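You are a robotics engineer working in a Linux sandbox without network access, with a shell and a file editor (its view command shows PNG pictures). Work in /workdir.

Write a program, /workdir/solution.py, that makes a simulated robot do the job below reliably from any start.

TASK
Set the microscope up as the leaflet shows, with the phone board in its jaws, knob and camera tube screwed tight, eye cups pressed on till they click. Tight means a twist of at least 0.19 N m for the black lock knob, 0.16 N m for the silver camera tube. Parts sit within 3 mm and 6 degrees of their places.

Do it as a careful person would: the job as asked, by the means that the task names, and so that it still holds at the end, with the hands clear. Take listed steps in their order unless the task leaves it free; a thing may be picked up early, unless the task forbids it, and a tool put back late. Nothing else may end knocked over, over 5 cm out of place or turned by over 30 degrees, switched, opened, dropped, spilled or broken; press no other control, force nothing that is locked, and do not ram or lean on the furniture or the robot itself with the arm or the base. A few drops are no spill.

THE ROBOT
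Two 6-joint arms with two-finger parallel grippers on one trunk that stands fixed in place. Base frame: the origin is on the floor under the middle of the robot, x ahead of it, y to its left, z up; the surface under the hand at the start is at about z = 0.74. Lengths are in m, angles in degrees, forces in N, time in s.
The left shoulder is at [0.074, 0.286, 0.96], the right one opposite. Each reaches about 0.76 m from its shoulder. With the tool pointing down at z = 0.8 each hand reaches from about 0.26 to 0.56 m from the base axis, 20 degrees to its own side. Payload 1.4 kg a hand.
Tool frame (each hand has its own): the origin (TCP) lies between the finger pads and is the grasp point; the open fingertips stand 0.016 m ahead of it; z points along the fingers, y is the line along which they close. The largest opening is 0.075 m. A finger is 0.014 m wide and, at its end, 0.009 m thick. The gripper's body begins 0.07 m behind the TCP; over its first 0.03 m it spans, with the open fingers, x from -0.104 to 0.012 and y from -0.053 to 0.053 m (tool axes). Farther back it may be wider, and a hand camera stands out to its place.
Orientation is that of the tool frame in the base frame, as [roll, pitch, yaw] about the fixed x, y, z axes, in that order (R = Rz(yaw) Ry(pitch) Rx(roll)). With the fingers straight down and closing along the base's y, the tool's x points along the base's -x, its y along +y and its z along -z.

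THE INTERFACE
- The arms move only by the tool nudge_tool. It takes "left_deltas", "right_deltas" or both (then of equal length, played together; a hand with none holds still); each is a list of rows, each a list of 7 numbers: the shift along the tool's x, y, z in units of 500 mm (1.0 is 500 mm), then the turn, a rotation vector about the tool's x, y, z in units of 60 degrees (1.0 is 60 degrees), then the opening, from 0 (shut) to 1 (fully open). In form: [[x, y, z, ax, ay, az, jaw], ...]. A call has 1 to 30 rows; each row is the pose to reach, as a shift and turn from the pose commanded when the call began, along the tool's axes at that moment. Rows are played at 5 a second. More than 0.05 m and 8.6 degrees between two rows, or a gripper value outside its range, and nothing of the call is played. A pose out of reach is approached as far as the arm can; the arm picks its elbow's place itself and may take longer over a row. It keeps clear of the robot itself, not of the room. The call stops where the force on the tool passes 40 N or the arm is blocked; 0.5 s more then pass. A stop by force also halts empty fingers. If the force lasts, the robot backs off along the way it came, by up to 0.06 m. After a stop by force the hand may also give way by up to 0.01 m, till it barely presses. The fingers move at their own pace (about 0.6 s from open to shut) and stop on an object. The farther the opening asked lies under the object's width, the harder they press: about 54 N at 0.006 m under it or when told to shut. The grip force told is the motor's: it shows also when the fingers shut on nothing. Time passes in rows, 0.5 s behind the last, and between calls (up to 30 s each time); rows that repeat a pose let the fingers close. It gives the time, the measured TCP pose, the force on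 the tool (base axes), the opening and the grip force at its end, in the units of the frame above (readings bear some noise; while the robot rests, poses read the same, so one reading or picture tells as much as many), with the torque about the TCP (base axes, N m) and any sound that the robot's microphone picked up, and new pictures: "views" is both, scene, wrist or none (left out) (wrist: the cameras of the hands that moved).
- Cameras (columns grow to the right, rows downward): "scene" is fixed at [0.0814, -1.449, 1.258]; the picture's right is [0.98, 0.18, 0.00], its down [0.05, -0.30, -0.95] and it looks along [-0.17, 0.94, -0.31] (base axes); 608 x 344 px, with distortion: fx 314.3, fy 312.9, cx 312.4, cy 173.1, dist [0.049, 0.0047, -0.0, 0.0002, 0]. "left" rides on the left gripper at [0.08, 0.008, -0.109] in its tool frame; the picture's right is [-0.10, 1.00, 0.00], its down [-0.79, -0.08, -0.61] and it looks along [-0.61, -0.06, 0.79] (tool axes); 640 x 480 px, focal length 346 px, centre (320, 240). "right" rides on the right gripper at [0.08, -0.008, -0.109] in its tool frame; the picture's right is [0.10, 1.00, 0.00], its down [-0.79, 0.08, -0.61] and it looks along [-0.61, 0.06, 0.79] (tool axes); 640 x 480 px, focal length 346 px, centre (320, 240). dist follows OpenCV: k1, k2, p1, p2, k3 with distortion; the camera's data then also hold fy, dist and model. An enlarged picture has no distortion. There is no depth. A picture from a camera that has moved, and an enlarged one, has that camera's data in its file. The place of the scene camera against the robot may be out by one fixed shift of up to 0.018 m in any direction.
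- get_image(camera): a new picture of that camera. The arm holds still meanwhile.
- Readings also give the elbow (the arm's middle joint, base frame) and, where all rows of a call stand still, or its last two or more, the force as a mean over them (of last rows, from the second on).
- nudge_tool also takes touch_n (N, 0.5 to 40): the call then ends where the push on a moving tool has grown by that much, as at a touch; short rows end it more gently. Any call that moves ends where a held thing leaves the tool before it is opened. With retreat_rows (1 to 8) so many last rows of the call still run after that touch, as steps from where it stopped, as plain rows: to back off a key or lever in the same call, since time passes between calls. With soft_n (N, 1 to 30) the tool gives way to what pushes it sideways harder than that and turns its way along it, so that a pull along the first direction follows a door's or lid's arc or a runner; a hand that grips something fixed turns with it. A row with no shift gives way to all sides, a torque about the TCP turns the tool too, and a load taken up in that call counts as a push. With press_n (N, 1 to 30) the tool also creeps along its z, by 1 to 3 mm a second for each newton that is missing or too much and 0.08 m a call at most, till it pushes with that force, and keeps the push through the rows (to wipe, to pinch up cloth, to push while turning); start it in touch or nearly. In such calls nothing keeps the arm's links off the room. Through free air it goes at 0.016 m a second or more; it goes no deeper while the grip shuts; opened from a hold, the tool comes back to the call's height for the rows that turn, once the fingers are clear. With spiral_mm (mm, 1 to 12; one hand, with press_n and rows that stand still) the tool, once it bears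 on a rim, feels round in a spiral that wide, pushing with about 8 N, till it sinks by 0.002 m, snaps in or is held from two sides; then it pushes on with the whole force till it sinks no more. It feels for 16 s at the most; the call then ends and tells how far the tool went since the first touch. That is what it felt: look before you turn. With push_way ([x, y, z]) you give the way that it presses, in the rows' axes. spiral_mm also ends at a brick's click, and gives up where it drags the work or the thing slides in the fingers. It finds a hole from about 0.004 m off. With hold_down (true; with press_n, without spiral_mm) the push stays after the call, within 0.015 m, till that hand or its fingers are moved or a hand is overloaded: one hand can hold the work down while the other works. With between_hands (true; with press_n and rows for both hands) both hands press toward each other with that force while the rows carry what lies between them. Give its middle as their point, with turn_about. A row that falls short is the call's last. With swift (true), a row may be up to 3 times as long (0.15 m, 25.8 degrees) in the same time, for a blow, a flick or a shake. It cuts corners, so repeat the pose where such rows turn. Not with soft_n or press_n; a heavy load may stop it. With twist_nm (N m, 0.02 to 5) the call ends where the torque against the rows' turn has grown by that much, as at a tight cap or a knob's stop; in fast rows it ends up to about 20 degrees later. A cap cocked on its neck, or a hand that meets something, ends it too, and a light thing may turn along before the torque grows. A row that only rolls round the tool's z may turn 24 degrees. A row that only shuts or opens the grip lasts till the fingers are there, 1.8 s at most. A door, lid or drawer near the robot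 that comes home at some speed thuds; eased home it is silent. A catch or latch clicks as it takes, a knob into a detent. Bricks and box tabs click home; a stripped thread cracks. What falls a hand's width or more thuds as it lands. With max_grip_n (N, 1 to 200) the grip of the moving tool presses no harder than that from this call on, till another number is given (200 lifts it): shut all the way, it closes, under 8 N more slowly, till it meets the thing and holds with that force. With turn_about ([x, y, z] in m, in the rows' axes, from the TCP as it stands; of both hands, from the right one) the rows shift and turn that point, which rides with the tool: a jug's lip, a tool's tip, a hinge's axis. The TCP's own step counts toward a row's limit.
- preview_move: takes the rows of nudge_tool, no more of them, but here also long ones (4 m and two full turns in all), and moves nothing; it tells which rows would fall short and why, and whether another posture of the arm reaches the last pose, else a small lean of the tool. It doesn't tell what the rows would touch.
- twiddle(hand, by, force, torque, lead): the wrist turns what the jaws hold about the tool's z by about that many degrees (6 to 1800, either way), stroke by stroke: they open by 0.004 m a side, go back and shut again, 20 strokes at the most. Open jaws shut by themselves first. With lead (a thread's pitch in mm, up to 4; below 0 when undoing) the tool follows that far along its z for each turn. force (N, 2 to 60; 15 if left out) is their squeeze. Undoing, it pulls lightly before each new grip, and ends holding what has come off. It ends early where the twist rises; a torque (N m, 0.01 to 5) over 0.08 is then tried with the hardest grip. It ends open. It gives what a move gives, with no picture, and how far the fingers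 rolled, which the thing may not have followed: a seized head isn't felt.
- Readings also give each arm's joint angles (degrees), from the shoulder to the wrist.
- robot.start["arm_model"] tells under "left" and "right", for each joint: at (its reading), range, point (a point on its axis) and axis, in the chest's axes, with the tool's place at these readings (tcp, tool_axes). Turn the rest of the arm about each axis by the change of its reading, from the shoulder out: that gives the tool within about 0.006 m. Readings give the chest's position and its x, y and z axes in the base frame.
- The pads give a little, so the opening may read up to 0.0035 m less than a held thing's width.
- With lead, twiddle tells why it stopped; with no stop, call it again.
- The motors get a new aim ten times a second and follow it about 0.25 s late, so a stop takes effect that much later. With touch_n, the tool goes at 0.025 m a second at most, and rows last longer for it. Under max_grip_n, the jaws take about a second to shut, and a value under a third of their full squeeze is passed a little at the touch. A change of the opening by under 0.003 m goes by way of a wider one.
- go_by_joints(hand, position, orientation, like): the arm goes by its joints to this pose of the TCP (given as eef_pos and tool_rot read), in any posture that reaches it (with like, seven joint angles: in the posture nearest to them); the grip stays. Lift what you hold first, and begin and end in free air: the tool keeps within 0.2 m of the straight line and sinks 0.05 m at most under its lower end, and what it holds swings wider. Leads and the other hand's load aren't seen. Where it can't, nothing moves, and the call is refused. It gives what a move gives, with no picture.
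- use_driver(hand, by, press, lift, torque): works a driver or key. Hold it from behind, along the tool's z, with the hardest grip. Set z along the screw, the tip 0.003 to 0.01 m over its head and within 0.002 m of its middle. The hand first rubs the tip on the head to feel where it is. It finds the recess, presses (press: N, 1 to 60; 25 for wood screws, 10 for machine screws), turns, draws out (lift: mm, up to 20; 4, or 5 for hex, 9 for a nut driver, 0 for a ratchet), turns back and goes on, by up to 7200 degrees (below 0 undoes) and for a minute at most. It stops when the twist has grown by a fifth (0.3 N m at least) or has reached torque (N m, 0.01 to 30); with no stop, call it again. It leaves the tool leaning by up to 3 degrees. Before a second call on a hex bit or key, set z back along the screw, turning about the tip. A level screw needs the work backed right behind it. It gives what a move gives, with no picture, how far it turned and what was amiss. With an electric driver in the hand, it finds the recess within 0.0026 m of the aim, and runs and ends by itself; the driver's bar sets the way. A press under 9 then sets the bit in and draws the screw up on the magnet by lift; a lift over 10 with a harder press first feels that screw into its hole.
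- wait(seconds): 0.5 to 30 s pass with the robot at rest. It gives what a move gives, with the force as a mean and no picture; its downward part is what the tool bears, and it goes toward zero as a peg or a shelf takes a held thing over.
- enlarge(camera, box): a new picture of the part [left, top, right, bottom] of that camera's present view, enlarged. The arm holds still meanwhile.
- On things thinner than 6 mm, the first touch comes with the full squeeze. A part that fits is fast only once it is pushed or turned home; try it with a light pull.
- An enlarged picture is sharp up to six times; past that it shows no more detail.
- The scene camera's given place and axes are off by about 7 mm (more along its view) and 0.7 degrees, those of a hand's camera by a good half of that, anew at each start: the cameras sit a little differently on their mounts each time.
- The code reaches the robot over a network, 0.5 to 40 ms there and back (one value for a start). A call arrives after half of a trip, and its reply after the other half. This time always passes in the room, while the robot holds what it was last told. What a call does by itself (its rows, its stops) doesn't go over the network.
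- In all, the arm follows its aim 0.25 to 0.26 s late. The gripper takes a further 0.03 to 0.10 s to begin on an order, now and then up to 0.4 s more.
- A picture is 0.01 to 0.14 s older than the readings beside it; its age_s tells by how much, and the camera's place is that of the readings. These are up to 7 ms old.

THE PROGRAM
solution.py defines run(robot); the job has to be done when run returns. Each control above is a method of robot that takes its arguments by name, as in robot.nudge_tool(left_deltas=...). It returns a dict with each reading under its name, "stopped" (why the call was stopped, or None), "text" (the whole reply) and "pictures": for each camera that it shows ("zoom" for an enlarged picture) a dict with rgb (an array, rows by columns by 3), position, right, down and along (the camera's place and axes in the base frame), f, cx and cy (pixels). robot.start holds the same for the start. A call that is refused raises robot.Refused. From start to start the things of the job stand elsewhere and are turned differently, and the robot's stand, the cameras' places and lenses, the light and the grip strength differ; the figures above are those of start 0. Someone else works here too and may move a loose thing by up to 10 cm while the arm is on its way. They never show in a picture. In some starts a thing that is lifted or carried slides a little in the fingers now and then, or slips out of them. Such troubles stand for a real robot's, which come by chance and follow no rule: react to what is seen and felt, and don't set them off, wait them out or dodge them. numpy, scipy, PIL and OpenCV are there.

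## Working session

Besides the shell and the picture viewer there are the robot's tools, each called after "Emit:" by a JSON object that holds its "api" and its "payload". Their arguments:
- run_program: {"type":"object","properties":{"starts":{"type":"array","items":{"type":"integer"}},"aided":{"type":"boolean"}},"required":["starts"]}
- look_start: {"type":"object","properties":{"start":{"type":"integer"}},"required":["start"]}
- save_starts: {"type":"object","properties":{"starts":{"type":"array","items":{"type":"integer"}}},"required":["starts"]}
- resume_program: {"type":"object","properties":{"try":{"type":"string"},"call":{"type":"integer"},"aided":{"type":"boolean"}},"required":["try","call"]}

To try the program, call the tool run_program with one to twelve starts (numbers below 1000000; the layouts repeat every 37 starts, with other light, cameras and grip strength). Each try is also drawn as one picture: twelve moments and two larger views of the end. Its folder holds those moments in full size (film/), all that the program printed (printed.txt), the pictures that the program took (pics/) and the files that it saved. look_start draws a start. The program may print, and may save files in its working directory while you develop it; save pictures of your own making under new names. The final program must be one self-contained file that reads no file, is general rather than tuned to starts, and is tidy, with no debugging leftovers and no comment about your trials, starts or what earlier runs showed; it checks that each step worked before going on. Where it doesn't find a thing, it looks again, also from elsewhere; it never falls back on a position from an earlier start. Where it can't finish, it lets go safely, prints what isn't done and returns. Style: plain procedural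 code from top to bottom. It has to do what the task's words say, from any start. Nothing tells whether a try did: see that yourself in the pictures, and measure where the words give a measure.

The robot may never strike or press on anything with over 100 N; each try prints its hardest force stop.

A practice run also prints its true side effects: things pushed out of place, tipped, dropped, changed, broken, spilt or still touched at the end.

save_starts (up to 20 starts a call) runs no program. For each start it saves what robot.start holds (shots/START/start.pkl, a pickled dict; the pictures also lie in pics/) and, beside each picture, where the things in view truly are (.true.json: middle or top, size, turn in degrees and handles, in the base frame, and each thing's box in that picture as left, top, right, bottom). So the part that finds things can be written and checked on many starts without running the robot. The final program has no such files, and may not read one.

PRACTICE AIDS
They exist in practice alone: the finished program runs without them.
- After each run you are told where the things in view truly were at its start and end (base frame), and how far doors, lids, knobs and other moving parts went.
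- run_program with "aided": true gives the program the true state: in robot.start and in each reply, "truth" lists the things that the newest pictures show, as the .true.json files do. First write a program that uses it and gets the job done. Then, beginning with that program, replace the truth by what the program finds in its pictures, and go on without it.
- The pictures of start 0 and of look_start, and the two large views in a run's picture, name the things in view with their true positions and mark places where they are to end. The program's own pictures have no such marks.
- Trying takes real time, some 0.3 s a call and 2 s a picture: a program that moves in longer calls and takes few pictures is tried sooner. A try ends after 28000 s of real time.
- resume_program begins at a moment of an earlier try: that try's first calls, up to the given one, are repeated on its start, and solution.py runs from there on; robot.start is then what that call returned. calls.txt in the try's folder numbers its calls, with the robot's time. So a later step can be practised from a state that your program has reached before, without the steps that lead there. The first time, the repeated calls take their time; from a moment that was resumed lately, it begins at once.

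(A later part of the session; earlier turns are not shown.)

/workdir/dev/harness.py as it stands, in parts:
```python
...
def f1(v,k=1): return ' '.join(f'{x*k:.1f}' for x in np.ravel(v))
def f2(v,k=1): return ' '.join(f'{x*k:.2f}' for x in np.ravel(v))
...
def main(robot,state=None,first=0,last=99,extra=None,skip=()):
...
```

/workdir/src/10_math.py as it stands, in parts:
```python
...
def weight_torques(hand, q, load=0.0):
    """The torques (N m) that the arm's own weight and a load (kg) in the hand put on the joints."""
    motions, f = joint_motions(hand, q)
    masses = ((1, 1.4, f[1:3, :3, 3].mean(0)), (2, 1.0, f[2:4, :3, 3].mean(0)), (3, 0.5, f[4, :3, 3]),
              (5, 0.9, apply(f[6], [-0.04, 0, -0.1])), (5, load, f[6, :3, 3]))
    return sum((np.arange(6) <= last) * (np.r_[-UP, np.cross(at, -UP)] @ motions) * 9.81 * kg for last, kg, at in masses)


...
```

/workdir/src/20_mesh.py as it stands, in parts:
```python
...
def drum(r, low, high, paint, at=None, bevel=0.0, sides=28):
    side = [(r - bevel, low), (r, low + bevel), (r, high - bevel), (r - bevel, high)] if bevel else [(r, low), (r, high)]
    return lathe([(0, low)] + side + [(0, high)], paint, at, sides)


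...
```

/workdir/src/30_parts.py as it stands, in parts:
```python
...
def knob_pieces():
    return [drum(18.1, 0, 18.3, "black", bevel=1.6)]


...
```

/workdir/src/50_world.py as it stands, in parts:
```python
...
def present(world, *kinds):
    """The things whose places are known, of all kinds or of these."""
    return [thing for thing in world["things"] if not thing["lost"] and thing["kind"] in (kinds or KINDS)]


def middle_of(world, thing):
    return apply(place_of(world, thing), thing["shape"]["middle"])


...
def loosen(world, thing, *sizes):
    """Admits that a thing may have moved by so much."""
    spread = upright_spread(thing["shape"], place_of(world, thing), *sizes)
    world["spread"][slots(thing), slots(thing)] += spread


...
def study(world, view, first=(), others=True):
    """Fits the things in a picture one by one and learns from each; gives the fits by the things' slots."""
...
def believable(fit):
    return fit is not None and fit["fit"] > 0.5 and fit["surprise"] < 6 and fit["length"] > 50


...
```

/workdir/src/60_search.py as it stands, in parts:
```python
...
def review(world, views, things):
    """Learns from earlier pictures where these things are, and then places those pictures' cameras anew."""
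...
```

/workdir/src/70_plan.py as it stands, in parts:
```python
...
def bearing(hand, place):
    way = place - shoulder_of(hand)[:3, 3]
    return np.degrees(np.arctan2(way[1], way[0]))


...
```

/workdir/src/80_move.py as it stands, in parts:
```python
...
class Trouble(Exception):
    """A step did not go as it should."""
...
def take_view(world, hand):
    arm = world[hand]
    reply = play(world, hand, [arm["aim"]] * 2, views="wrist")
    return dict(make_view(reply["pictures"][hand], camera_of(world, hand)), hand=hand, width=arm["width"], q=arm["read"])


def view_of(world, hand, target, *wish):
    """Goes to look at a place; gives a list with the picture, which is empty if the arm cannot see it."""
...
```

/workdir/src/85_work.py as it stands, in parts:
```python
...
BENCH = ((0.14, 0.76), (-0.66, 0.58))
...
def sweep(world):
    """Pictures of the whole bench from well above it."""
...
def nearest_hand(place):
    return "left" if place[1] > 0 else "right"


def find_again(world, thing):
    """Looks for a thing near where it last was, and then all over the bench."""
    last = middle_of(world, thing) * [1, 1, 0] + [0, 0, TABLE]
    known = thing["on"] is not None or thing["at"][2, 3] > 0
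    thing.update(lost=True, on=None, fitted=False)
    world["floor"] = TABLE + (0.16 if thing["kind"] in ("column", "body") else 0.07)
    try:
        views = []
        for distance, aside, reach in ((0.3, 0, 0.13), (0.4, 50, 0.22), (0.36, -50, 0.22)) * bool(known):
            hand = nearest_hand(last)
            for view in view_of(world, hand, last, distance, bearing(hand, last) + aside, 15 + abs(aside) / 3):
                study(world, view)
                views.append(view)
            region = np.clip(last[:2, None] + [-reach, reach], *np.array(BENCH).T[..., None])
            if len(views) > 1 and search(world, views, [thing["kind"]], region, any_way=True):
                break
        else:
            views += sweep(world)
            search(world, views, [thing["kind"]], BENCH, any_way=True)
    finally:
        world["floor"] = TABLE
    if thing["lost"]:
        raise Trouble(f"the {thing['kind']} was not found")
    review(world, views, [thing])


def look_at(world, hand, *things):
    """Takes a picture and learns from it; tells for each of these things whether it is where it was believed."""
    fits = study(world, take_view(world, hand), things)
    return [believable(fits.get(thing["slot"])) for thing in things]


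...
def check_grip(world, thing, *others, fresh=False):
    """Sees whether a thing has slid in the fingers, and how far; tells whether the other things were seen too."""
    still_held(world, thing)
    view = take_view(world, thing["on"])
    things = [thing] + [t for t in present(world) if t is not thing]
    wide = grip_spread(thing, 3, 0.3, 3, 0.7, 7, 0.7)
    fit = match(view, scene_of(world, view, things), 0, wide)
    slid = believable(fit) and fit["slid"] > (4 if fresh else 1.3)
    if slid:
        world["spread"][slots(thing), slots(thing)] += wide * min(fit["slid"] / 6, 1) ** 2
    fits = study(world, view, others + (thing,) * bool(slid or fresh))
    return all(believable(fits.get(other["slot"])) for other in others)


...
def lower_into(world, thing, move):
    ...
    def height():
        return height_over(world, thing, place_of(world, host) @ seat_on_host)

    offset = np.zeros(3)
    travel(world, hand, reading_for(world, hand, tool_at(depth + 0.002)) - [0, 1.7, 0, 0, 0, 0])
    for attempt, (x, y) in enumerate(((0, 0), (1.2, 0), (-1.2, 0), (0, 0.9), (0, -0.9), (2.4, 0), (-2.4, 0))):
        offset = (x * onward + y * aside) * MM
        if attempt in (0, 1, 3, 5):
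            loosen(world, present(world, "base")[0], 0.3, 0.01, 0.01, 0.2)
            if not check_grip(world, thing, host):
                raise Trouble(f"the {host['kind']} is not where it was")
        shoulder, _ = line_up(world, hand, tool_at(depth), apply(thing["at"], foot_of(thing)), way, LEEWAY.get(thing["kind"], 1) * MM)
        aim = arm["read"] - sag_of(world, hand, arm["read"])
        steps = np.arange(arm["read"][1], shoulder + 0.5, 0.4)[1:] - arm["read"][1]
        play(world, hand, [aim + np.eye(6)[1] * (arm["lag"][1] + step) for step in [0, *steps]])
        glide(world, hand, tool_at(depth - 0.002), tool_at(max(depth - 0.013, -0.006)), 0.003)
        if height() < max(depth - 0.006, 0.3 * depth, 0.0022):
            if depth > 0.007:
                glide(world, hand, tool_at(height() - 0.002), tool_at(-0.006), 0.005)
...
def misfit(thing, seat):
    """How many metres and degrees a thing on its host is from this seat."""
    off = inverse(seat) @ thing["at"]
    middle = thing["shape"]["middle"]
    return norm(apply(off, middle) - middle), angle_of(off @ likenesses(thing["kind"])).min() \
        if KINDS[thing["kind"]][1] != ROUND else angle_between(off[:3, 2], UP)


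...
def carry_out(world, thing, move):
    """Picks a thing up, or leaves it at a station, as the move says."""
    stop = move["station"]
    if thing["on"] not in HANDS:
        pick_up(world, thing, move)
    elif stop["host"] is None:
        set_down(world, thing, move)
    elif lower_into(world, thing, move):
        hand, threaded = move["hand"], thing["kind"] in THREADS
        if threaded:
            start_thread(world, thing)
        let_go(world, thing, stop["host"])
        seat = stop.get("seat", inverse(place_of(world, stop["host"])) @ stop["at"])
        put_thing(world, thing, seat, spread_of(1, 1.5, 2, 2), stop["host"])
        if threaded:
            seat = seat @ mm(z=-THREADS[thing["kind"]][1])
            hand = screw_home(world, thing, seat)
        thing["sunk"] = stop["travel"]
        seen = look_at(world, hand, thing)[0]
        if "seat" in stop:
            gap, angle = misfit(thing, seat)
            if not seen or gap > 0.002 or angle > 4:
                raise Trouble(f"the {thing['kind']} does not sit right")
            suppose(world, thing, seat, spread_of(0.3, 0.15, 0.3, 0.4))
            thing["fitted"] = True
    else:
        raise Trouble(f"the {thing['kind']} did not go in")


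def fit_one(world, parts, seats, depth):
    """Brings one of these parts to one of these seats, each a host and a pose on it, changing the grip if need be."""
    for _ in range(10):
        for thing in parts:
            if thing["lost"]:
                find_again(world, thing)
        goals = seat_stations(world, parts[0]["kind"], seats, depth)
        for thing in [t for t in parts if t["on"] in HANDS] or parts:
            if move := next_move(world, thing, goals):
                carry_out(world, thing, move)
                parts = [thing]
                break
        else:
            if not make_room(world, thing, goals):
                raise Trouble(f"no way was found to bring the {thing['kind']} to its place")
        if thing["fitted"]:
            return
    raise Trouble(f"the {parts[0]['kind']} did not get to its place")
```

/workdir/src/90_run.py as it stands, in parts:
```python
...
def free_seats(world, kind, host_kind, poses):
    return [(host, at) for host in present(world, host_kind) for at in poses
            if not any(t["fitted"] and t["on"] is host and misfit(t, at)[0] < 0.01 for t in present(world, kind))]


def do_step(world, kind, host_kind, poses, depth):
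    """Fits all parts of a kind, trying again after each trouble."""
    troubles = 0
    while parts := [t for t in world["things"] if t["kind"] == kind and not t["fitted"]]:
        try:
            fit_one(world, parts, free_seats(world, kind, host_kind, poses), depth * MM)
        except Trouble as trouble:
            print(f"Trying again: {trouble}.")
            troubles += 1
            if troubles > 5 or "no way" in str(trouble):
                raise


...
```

View /workdir/tmp/a.png

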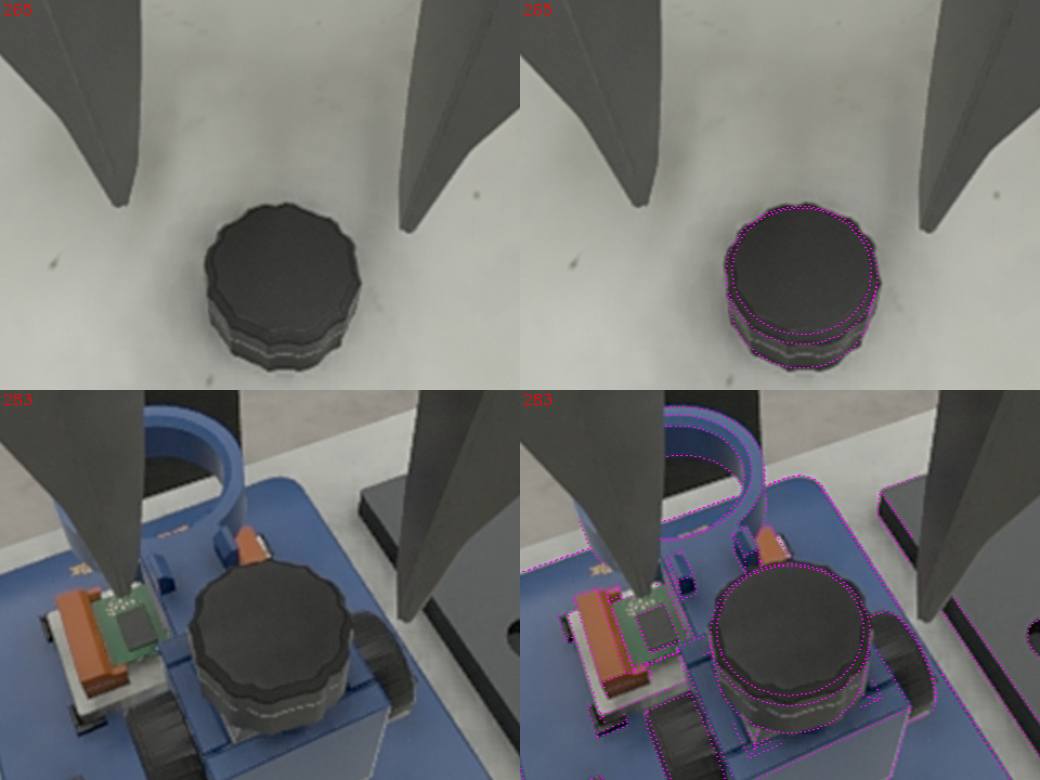

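```bash
cd /workdir && python - <<'E'
s=open('src/30_parts.py').read()
s=s.replace('drum(18.1, 0, 18.3, "black", bevel=1.6)','drum(18.3, 0.5, 17.5, "black")')
open('src/30_parts.py','w').write(s)
s=open('src/50_world.py').read()
s=s.replace('''    return [thing for thing in world["things"] if not thing["lost"] and thing["kind"] in (kinds or KINDS)]
''','''    return [thing for thing in world["things"] if thing["kind"] in (kinds or KINDS) and not any(t["lost"] for t in stack_under(thing))]


def stack_under(thing):
    """A thing, what it is on, and so on down."""
    return [thing] + (stack_under(thing["on"]) if thing["on"] and thing["on"] not in HANDS else [])
''')
s=s.replace('''fit["fit"] > 0.5 and fit["surprise"] < 6''','''fit["fit"] > 0.45 and fit["surprise"] < 6''')
open('src/50_world.py','w').write(s)
s=open('src/85_work.py').read()
old=s[s.index("def find_again(world, thing):"):s.index("def look_at(")]
new='''def look_round(world, place, distance):
    """Pictures of a place from three sides, one after the other."""
    for far, aside, tilt in ((1, 0, 15), (1.3, 50, 32), (1.2, -50, 32)):
        hand = nearest_hand(place)
        yield from view_of(world, hand, place, far * distance, bearing(hand, place) + aside, tilt)


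def seen_anew(world, thing):
    """Looks at a thing from other sides; tells whether it is near where it is believed to be."""
    loosen(world, thing, *((2, 2, 3, 3) if thing["on"] else (6, 0.1, 0.1, 3)))
    return any(believable(study(world, view, [thing]).get(thing["slot"]))
               for view in look_round(world, middle_of(world, thing), 0.17 + thing["shape"]["radius"]))


def find_again(world, thing):
    """Looks for a lost thing where it last was, then round that place, and then all over the bench."""
    thing["lost"] = False
    if (thing["on"] or thing["kind"] == "base") and seen_anew(world, thing):
        return
    known, last = not np.allclose(thing["at"], np.eye(4)), middle_of(world, thing) * [1, 1, 0] + [0, 0, TABLE]
    world["floor"] = TABLE + {"base": 0.27, "column": 0.16, "body": 0.13}.get(thing["kind"], 0.07)
    thing.update(lost=True, on=None, fitted=False)
    hunt = functools.partial(search, world, kinds=[thing["kind"]], any_way=thing["kind"] != "base", rough=thing["kind"] == "base")
    try:
        views = []
        for view in look_round(world, last, 0.3 + thing["shape"]["radius"]) if known else ():
            study(world, view)
            views.append(view)
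            region = np.clip(last[:2, None] + np.array([-0.07, 0.07]) * len(views), *np.array(BENCH).T[..., None])
            if len(views) > 1 and hunt(views, region=region):
                break
        else:
            views += sweep(world)
            hunt(views, region=BENCH)
    finally:
        world["floor"] = TABLE
    if thing["lost"]:
        raise Trouble(f"the {thing['kind']} was not found")
    review(world, views, [thing])


'''
s=s.replace(old,new)
s=s.replace('''tells whether the other things were seen too."""''','''tells whether any of the others was seen."""''')
s=s.replace('''    return all(believable(fits.get(other["slot"])) for other in others)''','''    return any(believable(fits.get(other["slot"])) for other in others)''')
s=s.replace('''            loosen(world, present(world, "base")[0], 0.3, 0.01, 0.01, 0.2)
            if not check_grip(world, thing, host):
                raise Trouble(f"the {host['kind']} is not where it was")''','''            stack = stack_under(host)
            loosen(world, stack[-1], 0.3, 0.01, 0.01, 0.2)
            if not check_grip(world, thing, *stack):
                stack[-1]["lost"] = True
                raise Trouble(f"the {stack[-1]['kind']} is not where it was")''')
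s=s.replace('''        for thing in parts:
            if thing["lost"]:
                find_again(world, thing)
''','''        for thing in [stack_under(seats[0][0])[-1], *parts]:
            if thing["lost"]:
                find_again(world, thing)
''')
s=s.replace('''        seen = look_at(world, hand, thing)[0]
        if "seat" in stop:
            gap, angle = misfit(thing, seat)
            if not seen or gap > 0.002 or angle > 4:
''','''        thing["lost"] = not (look_at(world, hand, thing)[0] or seen_anew(world, thing))
        if "seat" in stop:
            gap, angle = misfit(thing, seat)
            if thing["lost"] or gap > 0.002 or angle > 4:
''')
s=s.replace("        view = take_view(world, thing[\"on\"])\n    things = [thing] + [t for t in present(world) if t is not thing]","        view = take_view(world, thing[\"on\"])\n    things = [thing] + [t for t in present(world) if t is not thing]")
open('src/85_work.py','w').write(s)
s=open('src/90_run.py').read()
s=s.replace('''    return [(host, at) for host in present(world, host_kind) for at in poses
            if not any(t["fitted"] and t["on"] is host and misfit(t, at)[0] < 0.01 for t in present(world, kind))]''','''    return [(host, at) for host in world["things"] if host["kind"] == host_kind for at in poses
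            if not any(t["fitted"] and t["on"] is host and t["kind"] == kind and misfit(t, at)[0] < 0.01 for t in world["things"])]''')
open('src/90_run.py','w').write(s)
E
cat > solution.py <<'E'
import sys; sys.path.insert(0,'/workdir/dev')
import harness
def run(robot): harness.main(robot,state='/workdir/runs/019_start2/s7.pkl',first=7,last=9)
E
sed -i 's/troubles > 5 or/troubles > 2 or/' src/90_run.py
```

```text
(no output)
```

Emit:
{"api": "resume_program", "payload": {"try": "019_start2", "call": 262, "aided": true}}

```text
start 2: the program ran to its end; ended at 1023 s after 193 calls; force stops 0; side effects: none; picture: runs/025_start2/film.png
truly, at the start (base frame, m): microscope base middle [0.329, -0.06, 0.773], turned -89.0 degrees; white stage plate middle [0.253, -0.302, 0.745], turned -82.0 degrees; brown board jaw middle [0.275, 0.428, 0.753], turned -88.0 degrees; spot lamp middle [0.517, 0.141, 0.749], turned 64.0 degrees; brown board jaw middle [0.5, -0.012, 0.753], turned 176.0 degrees; spot lamp middle [0.613, 0.25, 0.749], turned -90.0 degrees; green phone board middle [0.278, -0.457, 0.754], turned -95.0 degrees; square column middle [0.554, 0.327, 0.817], turned -69.0 degrees; black spacer sleeve middle [0.628, -0.408, 0.764], turned 68.0 degrees; blue focus arm middle [0.437, -0.448, 0.765], turned -91.0 degrees; binocular body middle [0.401, -0.315, 0.802], turned 53.0 degrees; eyepiece middle [0.59, 0.019, 0.766], turned 22.0 degrees; eyepiece middle [0.574, -0.096, 0.766], turned 102.0 degrees; red eyepiece camera middle [0.524, 0.048, 0.768], turned -7.0 degrees; black lock knob middle [0.539, -0.233, 0.749], turned 39.0 degrees; rubber eye cup middle [0.495, 0.425, 0.747], turned -98.0 degrees
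truly, at the end (base frame, m): microscope base middle [0.329, -0.06, 0.773], turned -89.0 degrees; white stage plate middle [0.295, -0.061, 0.765], turned 90.0 degrees; brown board jaw middle [0.295, -0.022, 0.774], turned 91.0 degrees; spot lamp middle [0.517, 0.141, 0.749], turned 64.0 degrees; brown board jaw middle [0.295, -0.1, 0.775], turned -91.0 degrees; spot lamp middle [0.613, 0.25, 0.749], turned -90.0 degrees; green phone board middle [0.295, -0.061, 0.781], turned -90.0 degrees; square column middle [0.4, -0.059, 0.837], turned -90.0 degrees; black spacer sleeve middle [0.4, -0.059, 0.83], turned 91.0 degrees; blue focus arm middle [0.34, -0.059, 0.879], turned -90.0 degrees; binocular body middle [0.401, -0.315, 0.802], turned 53.0 degrees; eyepiece middle [0.59, 0.019, 0.766], turned 22.0 degrees; eyepiece middle [0.574, -0.096, 0.766], turned 102.0 degrees; red eyepiece camera middle [0.525, 0.049, 0.768], turned -7.0 degrees; black lock knob middle [0.4, -0.058, 0.918], turned -119.0 degrees; silver camera tube middle [0.3, 0.336, 0.757], turned -110.0 degrees
Trying again: the fingers did not get round the knob.
Trying again: the fingers did not get round the knob.
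Trying again: the fingers did not get round the knob.
raise Trouble(f"the fingers did not get round the {thing['kind']}")
lib.Trouble: the fingers did not get round the knob
```

```bash
cd /workdir && cut -c1-220 runs/025_start2/log.txt | tail -n +9
```

```text
[271 23s]  look body 0.58/1.7 ; knob 0.65/1.0 sh0.8 [-0.9 1.9 -0.7 | 0.1 -0.4 -0.2] err -5.3 -5.7 0.4
[271 25s] MOVE knob ('right', np.float64(0.83), [(1, 1, 240)], 'tilt', 1, '44.4 29.4 76.7 69.8 93.1 -93.6')
[274 39s]  grip ('0.55', 'slid', '0.5')
[274 40s]  look base 0.74/1.2 sh0.7 [-1.1 0.4 -0.4 | 0.1 0.1 0.2] err -4.1 -2.2 0.4 ; arm 0.49/1.4 ; column 0.74/0.6 sh0.2 [-0.0 -0.0 0.0 | -0.0 0.0 0.1] err -4.0 -3.3 0.6 ; plate 0.65/0.8 ; board 0.59/1.5 ; sleeve 0.54/
[276 43s]  line_up miss 0.41
[278 47s]  follow 6.0 off(world) -0.2 -0.3 5.4 ang 0.3 F 3.2 3.7 5.5
[278 47s]  h -0.6
[278 47s]  h -0.6
[280 52s]  jaws 47.9 0.1
[281 53s] FAR -0.1 3.8 -7.6 6.8 0.0 0.2 None
[281 53s]  follow 45.0 off(world) 2.3 2.1 -10.6 ang 1.3 F -5.1 -5.6 -2.8
[281 54s] STROKE right 24 tilt 0
[285 62s]  look base 0.72/0.9 ; arm 0.56/1.5 ; column 0.63/0.2 ; camera 0.78/1.9 ; sleeve 0.51/1.2 ; knob 0.53/0.8 sh1.0 [0.3 -0.3 0.2 | -0.6 -1.3 -0.1] err -3.3 -3.5 0.8
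[286 64s]  follow 37.0 off(world) -0.2 0.8 -1.5 ang 0.2 F -0.7 -0.6 1.3
[287 64s]  trim -2.3 -1.7 -1.4
[289 68s] STOPPED stopped in row 4 (right hand): the torque grew by the amount asked; the commanded pose is now the measured one
[289 68s] FAR -11.4 6.9 -12.4 2.9 -0.4 155.9 stopped in row 4 (right hand): the torque grew by the amount asked; the commanded pose is now the measured one
[289 68s]  follow 0.0 off(world) -0.5 -0.5 -1.4 ang 166.5 F 3.4 3.1 3.1
[289 68s]  twist -0.07
[290 69s]  twist 0.09
[291 70s]  twist 0.12
[292 72s]  twist 0.11
[293 73s]  twist 0.11
[294 74s]  twist 0.07
[295 75s]  twist 0.12
[296 77s]  twist 0.11
[297 78s]  twist 0.09
[298 79s]  twist 0.10
[300 82s]  follow 45.0 off(world) -3.2 -2.9 -2.9 ang 2.2 F -4.3 -4.2 -2.8
[303 86s]  look base 0.71/1.2 ; arm 0.27/1.3 ; camera 0.80/1.0 ; sleeve 0.48/0.6 ; knob 0.51/2.0 sh1.0 [1.6 -1.1 2.9 | -0.7 0.3 -0.6] err -4.0 -4.0 -0.6
[304 89s]  follow 37.0 off(world) 1.5 0.1 0.7 ang 0.2 F -0.1 -0.9 1.8
[307 99s]  twist 0.06
[312 109s] STOPPED stopped in row 4 (right hand): the torque grew by the amount asked; the commanded pose is now the measured one
[312 109s] FAR -11.4 6.7 -12.1 3.8 0.0 152.6 stopped in row 4 (right hand): the torque grew by the amount asked; the commanded pose is now the measured one
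[312 109s]  follow 0.0 off(world) 0.6 1.5 -2.0 ang 163.1 F 2.5 3.6 3.1
[312 109s]  twist -0.02
[313 111s]  twist 0.05
[314 112s]  twist 0.09
[315 113s]  twist 0.08
[316 115s]  twist 0.06
[317 116s]  twist 0.08
[318 117s]  twist 0.10
[319 118s]  twist 0.05
[320 119s]  twist 0.11
[321 121s]  twist 0.07
[323 123s]  follow 45.0 off(world) -2.5 -1.8 -3.0 ang 2.3 F -4.3 -4.5 -2.2
[326 128s]  look base 0.71/1.0 ; arm 0.55/1.3 ; camera 0.79/0.4 ; sleeve 0.50/1.6 ; knob 0.56/1.2 sh1.0 [0.3 -0.9 2.1 | -1.2 -0.0 -0.4] err -4.7 -3.9 -0.3
[327 130s]  follow 37.0 off(world) 0.7 -0.4 -1.9 ang 0.2 F 0.9 0.8 1.4
[328 131s]  trim -0.2 -1.7 -1.1
[331 146s]  twist 0.06
[336 155s] STOPPED stopped in row 4 (right hand): the torque grew by the amount asked; the commanded pose is now the measured one
[336 155s] FAR -11.5 6.2 -11.3 3.5 0.3 150.4 stopped in row 4 (right hand): the torque grew by the amount asked; the commanded pose is now the measured one
[336 155s]  follow 0.0 off(world) -0.0 2.5 -2.7 ang 161.0 F 2.7 3.1 3.3
[336 155s]  twist -0.11
[337 157s]  twist 0.05
[338 158s]  twist 0.08
[339 159s]  twist 0.10
[340 160s]  twist 0.07
[341 161s]  twist 0.09
[342 162s]  twist 0.10
[343 164s]  twist 0.12
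[344 165s]  twist 0.08
[345 166s]  twist 0.07
[347 168s]  follow 45.0 off(world) -2.9 -1.5 -2.8 ang 1.9 F -3.7 -4.0 -3.2
[350 173s]  look base 0.73/1.0 ; arm 0.57/1.0 ; camera 0.80/0.4 ; sleeve 0.50/0.9 ; knob 0.52/0.9 sh1.0 [-0.2 -0.1 1.8 | -1.4 0.0 -0.3] err -3.8 -4.5 -0.7
[351 175s]  follow 37.0 off(world) 1.3 0.3 -0.4 ang 0.2 F 0.2 -0.8 0.8
[353 179s] STOPPED stopped in row 5 (right hand): the torque grew by the amount asked; the commanded pose is now the measured one
[353 179s] FAR -11.1 6.7 -11.1 2.8 0.4 151.4 stopped in row 5 (right hand): the torque grew by the amount asked; the commanded pose is now the measured one
[353 179s]  follow 0.0 off(world) 0.9 -0.4 1.0 ang 161.6 F 4.7 3.0 3.1
[353 179s]  twist -0.08
[354 180s]  twist 0.10
[355 181s]  twist 0.06
[356 182s]  twist 0.04
[357 183s]  twist 0.08
[358 185s]  twist 0.09
[359 186s]  twist 0.07
[360 187s]  twist 0.07
[361 188s]  twist 0.06
[362 189s]  twist 0.08
[364 192s]  follow 45.0 off(world) -2.1 -2.3 -1.9 ang 2.5 F -4.3 -4.3 -2.2
[367 197s]  look base 0.74/0.5 ; arm 0.56/1.4 ; camera 0.78/0.8 ; sleeve 0.50/1.0 ; knob 0.52/0.9 sh1.0 [-0.1 -0.3 2.3 | -0.5 -0.6 0.0] err -3.2 -3.5 -0.1
[368 199s]  follow 37.0 off(world) 0.5 -0.3 0.0 ang 0.0 F 1.0 0.4 2.6
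[371 210s]  twist 0.09
[376 219s] STOPPED stopped in row 4 (right hand): the torque grew by the amount asked; the commanded pose is now the measured one
[376 219s] FAR -11.4 6.7 -12.0 3.8 -0.0 151.8 stopped in row 4 (right hand): the torque grew by the amount asked; the commanded pose is now the measured one
[376 219s]  follow 0.0 off(world) 0.5 0.8 -2.8 ang 162.3 F 4.0 3.3 2.9
[376 219s]  twist -0.01
[377 221s]  twist 0.09
[378 222s]  twist 0.09
[379 223s]  twist 0.09
[380 225s]  twist 0.04
[381 226s]  twist 0.10
[382 228s]  twist 0.09
[383 229s]  twist 0.08
[384 231s]  twist 0.09
[385 232s]  twist 0.07
[387 235s]  follow 45.0 off(world) -1.9 -2.1 -5.0 ang 3.4 F -3.9 -2.8 -2.9
[390 240s]  look base 0.73/0.8 ; arm 0.57/1.6 ; camera 0.78/0.4 ; sleeve 0.48/0.8 ; knob 0.56/0.7 sh1.0 [0.2 -0.2 1.4 | -0.2 -0.7 0.1] err -4.1 -3.8 -0.0
[391 243s]  follow 37.0 off(world) 0.0 -0.0 -3.5 ang 0.5 F 1.4 1.7 1.5
[392 243s]  trim -2.5 -1.8 -2.6
[393 245s]  trim 0.2 -0.3 -2.5
[394 246s]  follow 45.0 off(world) -1.5 -1.9 -4.0 ang 0.7 F -3.8 -2.8 -1.8
[394 246s] PRINT Trying again: the fingers did not get round the knob.
[394 246s] FIND AGAIN knob
[396 253s]  look base 0.70/0.6 ; arm 0.65/1.7 ; column 0.42/0.1 ; sleeve 0.47/0.8 ; eyepiece 0.71/2.4 ; knob 0.67/0.6 sh1.0 [-0.1 -0.5 -0.1 | -1.8 0.5 -0.1] err -4.1 -3.8 -0.2
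[396 259s] MOVE knob ('right', np.float64(1.81), [(0, 1, 70), (1, 1, 70)], 'tilt', 15, '36.9 29.8 77.1 62.2 79.6 -54.8')
[398 269s]  look base 0.84/0.6 ; arm 0.64/1.5 ; column 0.74/0.2 ; sleeve 0.79/0.4 ; jaw 0.69/0.7 ; knob 0.62/0.4 sh1.0 [-0.0 0.1 -0.1 | 0.2 -0.1 -0.5] err -4.0 -3.8 -0.3
[399 273s]  follow 37.0 off(world) 0.4 -0.5 2.0 ang 0.4 F 0.3 -0.1 1.7
[400 274s]  trim -0.9 -1.9 0.4
[401 277s]  jaws 36.2 54.1
[402 282s]  follow 30.0 off(world) 0.2 0.1 -9.2 ang 0.5 F -5.9 -3.1 -5.6
[403 285s]  grip ('0.74', 'slid', '0.6')
[403 285s]  look base 0.88/1.9 ; arm 0.60/1.6 ; column 0.19/1.1 ; sleeve 0.78/0.8 ; jaw 0.69/1.4 ; knob 0.73/0.8 sh0.7 [0.3 0.2 -0.2 | 0.2 -0.3 -0.0] err -2.9 -3.9 0.3
[403 287s] MOVE knob ('right', np.float64(0.9), [(1, 1, 240)], 'tilt', 16, '37.9 25.0 83.6 52.2 94.4 4.8')
[405 304s]  grip ('0.72', 'slid', '0.2')
[405 305s]  look tray 0.73/0.9 ; base 0.78/1.0 sh0.2 [-0.3 -0.2 0.1 | 0.0 -0.0 -0.0] err -3.3 -2.4 0.3 ; arm 0.61/1.6 ; column 0.22/0.9 sh0.6 [0.1 -0.0 0.1 | -0.0 0.0 -0.0] err -2.2 -3.6 -11.4 ; sleeve 0.65/1.6 ; eyepiec
[406 309s]  line_up miss 0.67
[408 315s]  follow 6.0 off(world) -0.5 0.5 10.5 ang 0.8 F 1.8 -0.8 5.9
[408 315s]  h 4.5
[409 319s]  follow 11.5 off(world) 0.2 0.6 -11.5 ang 0.8 F -4.1 -3.8 -7.3
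[410 321s]  grip ('0.73', 'slid', '0.3')
[410 322s]  look tray 0.75/1.1 ; base 0.77/0.8 sh0.2 [0.2 -0.3 0.3 | -0.0 -0.0 -0.1] err -3.0 -2.2 0.3 ; arm 0.62/2.0 ; column 0.33/0.4 sh0.4 [0.1 -0.0 0.1 | -0.0 0.0 0.0] err -2.9 -4.6 -5.3 ; sleeve 0.64/1.8 ; eyepiece 
[411 326s]  line_up miss 0.45
[413 332s]  follow 6.0 off(world) -1.0 0.2 2.6 ang 0.7 F 1.6 1.7 7.6
[413 332s]  h -3.4
[413 332s]  h -3.4
[415 341s]  jaws 48.1 0.1
[416 342s]  follow 45.0 off(world) -0.9 -1.9 -5.6 ang 0.3 F -4.4 -3.9 -2.3
[416 343s] STROKE right 24 tilt 0
[419 354s]  look base 0.74/1.3 ; arm 0.54/0.4 ; column 0.51/0.5 ; camera 0.73/1.0 ; sleeve 0.59/1.4 ; knob 0.55/1.6 sh1.0 [-0.2 1.2 -1.5 | -1.2 -0.4 0.3] err -2.2 -4.3 2.2
[420 358s]  follow 37.0 off(world) -0.6 -2.7 -3.8 ang 0.3 F 1.3 1.6 7.5
[421 360s]  trim -0.7 -3.4 -3.7
[422 361s]  trim -1.0 -2.6 -3.4
[423 364s]  follow 45.0 off(world) -1.8 -3.5 -9.0 ang 0.3 F -3.7 -3.2 -2.5
[423 364s] PRINT Trying again: the fingers did not get round the knob.
[423 364s] FIND AGAIN knob
[427 374s]  look base 0.72/0.7 ; arm 0.62/1.7 ; column 0.43/0.4 ; sleeve 0.32/0.6 ; eyepiece 0.69/1.7 ; knob 0.65/1.1 sh1.0 [-0.2 -1.7 -1.1 | -1.4 -0.8 1.6] err -3.6 -4.0 1.1
[427 380s] MOVE knob ('right', np.float64(1.82), [(0, 1, 70), (1, 1, 70)], 'tilt', 14, '37.2 31.3 74.7 64.5 79.8 -56.4')
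[429 391s]  look base 0.84/0.5 ; arm 0.61/1.2 ; column 0.67/0.8 ; sleeve 0.41/1.0 ; jaw 0.72/1.4 ; knob 0.62/0.7 sh1.0 [-0.0 0.3 -0.2 | 0.5 -0.2 0.4] err -3.3 -3.9 0.8
[430 393s]  follow 37.0 off(world) 1.2 0.3 0.8 ang 0.2 F -0.4 -0.2 1.5
[431 395s]  jaws 36.6 53.4
[432 399s]  follow 30.0 off(world) 0.4 -1.4 -27.5 ang 2.6 F -8.2 -4.8 -14.4
[433 401s]  grip ('0.63', 'slid', '1.1')
[433 402s]  look base 0.85/2.1 ; arm 0.37/3.0 ; column 0.27/0.3 ; sleeve 0.39/1.7 ; jaw 0.72/1.6 ; knob 0.62/1.2 sh0.7 [-0.5 0.0 -0.1 | 0.0 1.5 0.0] err -2.3 -5.0 2.1
[433 404s] MOVE knob ('right', np.float64(0.9), [(1, 1, 240)], 'tilt', 14, '37.6 27.6 79.7 56.3 97.8 19.3')
[435 417s]  grip ('0.55', 'slid', '0.4')
[435 418s]  look tray 0.82/1.7 ; base 0.76/0.6 sh0.2 [-0.0 -0.1 0.1 | 0.0 -0.0 0.1] err -3.2 -1.9 0.3 ; arm 0.64/1.4 ; column 0.58/0.7 sh0.2 [-0.0 0.0 -0.0 | 0.0 -0.0 -0.0] err -3.0 -3.1 -0.3 ; camera 0.77/1.4 ; sleeve 0
[443 438s]  line_up miss 1.53
[445 441s]  follow 6.0 off(world) -1.7 -0.2 3.5 ang 0.9 F 2.5 3.8 6.0
[445 441s]  h -2.5
[445 441s]  h -2.5
[447 447s]  jaws 47.7 0.1
[448 449s]  follow 45.0 off(world) -0.3 -1.8 -4.4 ang 0.2 F -1.6 -1.1 -1.2
[448 450s] STROKE right 24 tilt 0
[451 458s]  look base 0.75/1.2 ; arm 0.54/0.5 ; column 0.59/0.4 ; camera 0.74/0.8 ; sleeve 0.53/1.7 ; knob 0.53/1.4 sh1.0 [0.1 0.9 -1.7 | -0.5 -0.8 0.2] err -2.6 -4.3 2.0
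[452 461s]  follow 37.0 off(world) -1.2 0.5 -3.4 ang 0.5 F 0.6 -0.2 3.7
[453 462s]  trim -1.6 -0.2 -3.6
[454 463s]  trim -1.5 -0.6 -3.6
[455 465s]  follow 45.0 off(world) -2.7 -2.8 -8.8 ang 0.6 F -3.4 -3.5 -1.8
[455 465s] PRINT Trying again: the fingers did not get round the knob.
[455 465s] Traceback (most recent call last):
  File "/workdir/dev/harness.py", line 90, in main
    G['do_step'](w,*step); dump(w,f's{i+1}'); say(f'STATE s{i+1} after',step[0])
    ~~~~~~~~~~~~^^^^^^^^^
  File "/workdir/src/90_run.py", line 36, in do_step
    fit_one(world, parts, free_seats(world, kind, host_kind, poses), depth * MM)
    ~~~~~~~^^^^^^^^^^^^^^^^^^^^^^^^^^^^^^^^^^^^^^^^^^^^^^^^^^^^^^^^^^^^^^^^^^^^^
  File "/workdir/src/85_work.py", line 407, in fit_one
    carry_out(world, thing, move)
    ~~~~~~~~~^^^^^^^^^^^^^^^^^^^^
  File "/workdir/src/85_work.py", line 385, in carry_out
    hand = screw_home(world, thing, seat)
  File "/workdir/src/85_work.py", line 348, in screw_home
    reach_round(world, thing, hand, tools[0], width)
    ~~~~~~~~~~~^^^^^^^^^^^^^^^^^^^^^^^^^^^^^^^^^^^^^
  File "/workdir/src/85_work.py", line 146, in reach_round
    raise Trouble(f"the fingers did not get round the {thing['kind']}")
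lib.Trouble: the fingers did not get round the knob
```

```bash
cd /workdir && cat > tmp/t7.py <<'E'
import sys; sys.path.insert(0,'/workdir/dev')
from harness import *
for runs in (['016_start0','017_start0'],['016_start2','017_start2','019_start2','024_start2','025_start2']):
  D=[[] for _ in range(6)]
  for r in runs:
    try: rec=pickle.load(open(f'runs/{r}/rec.pkl','rb'))
    except Exception as e: continue
    for n,h,aims,read,load,F,T,wd in rec:
        if len(aims)<5 or load or np.abs(aims[-1]-read).max()>4 or abs(wd-.036)<.001: continue
        d=aims[-1]-aims[-2]; d2=aims[-1]-aims[-3]; tq=weight_torques(h,read)
        for j in range(6):
            if abs(d[j])>.15 and d[j]*d2[j]>0 and abs(d2[j])>.4: D[j].append((np.sign(d[j]),tq[j],abs(d[j]),aims[-1][j]-read[j]))
  for j in range(6):
    s,t,v,y=np.array(D[j]).T
    A=np.c_[s,s*abs(t),np.ones(len(s)),t,s*np.minimum(v,2)]
    c=np.linalg.lstsq(A,y,rcond=None)[0]; c0=np.linalg.lstsq(A[:,:1],y,rcond=None)[0]
    print(j+1,len(s),'tq',f1([t.min(),t.max()]),'coef s,s|t|,1,t,s*v',f2(c),'sd',f2((y-A@c).std()),'| plain',f2(c0),f2((y-s*c0).std()))
E
python tmp/t7.py
```

```text
1 15 tq 0.0 0.0 coef s,s|t|,1,t,s*v 0.39 0.00 -0.04 0.00 -0.02 sd 0.16 | plain 0.36 0.16
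2 18 tq 1.1 11.2 coef s,s|t|,1,t,s*v 0.37 0.07 -0.00 -0.01 0.12 sd 0.16 | plain 0.95 0.26
3 15 tq 4.4 6.0 coef s,s|t|,1,t,s*v 0.28 0.06 -2.16 0.42 0.22 sd 0.30 | plain 0.96 0.36
4 13 tq -0.3 1.4 coef s,s|t|,1,t,s*v 0.51 0.02 -0.01 -0.45 0.58 sd 0.17 | plain 1.20 0.51
5 9 tq -0.1 0.2 coef s,s|t|,1,t,s*v 0.66 3.46 -0.04 1.51 0.10 sd 0.08 | plain 0.86 0.16
6 15 tq -0.0 0.0 coef s,s|t|,1,t,s*v 0.63 416.08 -0.05 396.52 0.18 sd 0.15 | plain 0.76 0.17
1 109 tq 0.0 0.0 coef s,s|t|,1,t,s*v 0.33 0.00 -0.01 0.00 0.07 sd 0.15 | plain 0.38 0.15
2 150 tq 1.1 12.1 coef s,s|t|,1,t,s*v 0.42 0.09 -0.02 -0.01 0.03 sd 0.28 | plain 1.01 0.38
3 151 tq 2.3 6.1 coef s,s|t|,1,t,s*v 0.35 0.10 -0.33 0.02 0.06 sd 0.70 | plain 0.92 0.71
4 150 tq -0.3 1.4 coef s,s|t|,1,t,s*v 0.69 -0.10 0.10 -0.36 0.39 sd 0.43 | plain 1.00 0.51
5 71 tq -0.2 0.3 coef s,s|t|,1,t,s*v 0.68 0.39 0.01 -1.23 0.24 sd 0.16 | plain 0.83 0.21
6 119 tq -0.0 0.0 coef s,s|t|,1,t,s*v 0.49 -6.18 -0.01 -42.46 0.41 sd 0.22 | plain 0.90 0.34
```

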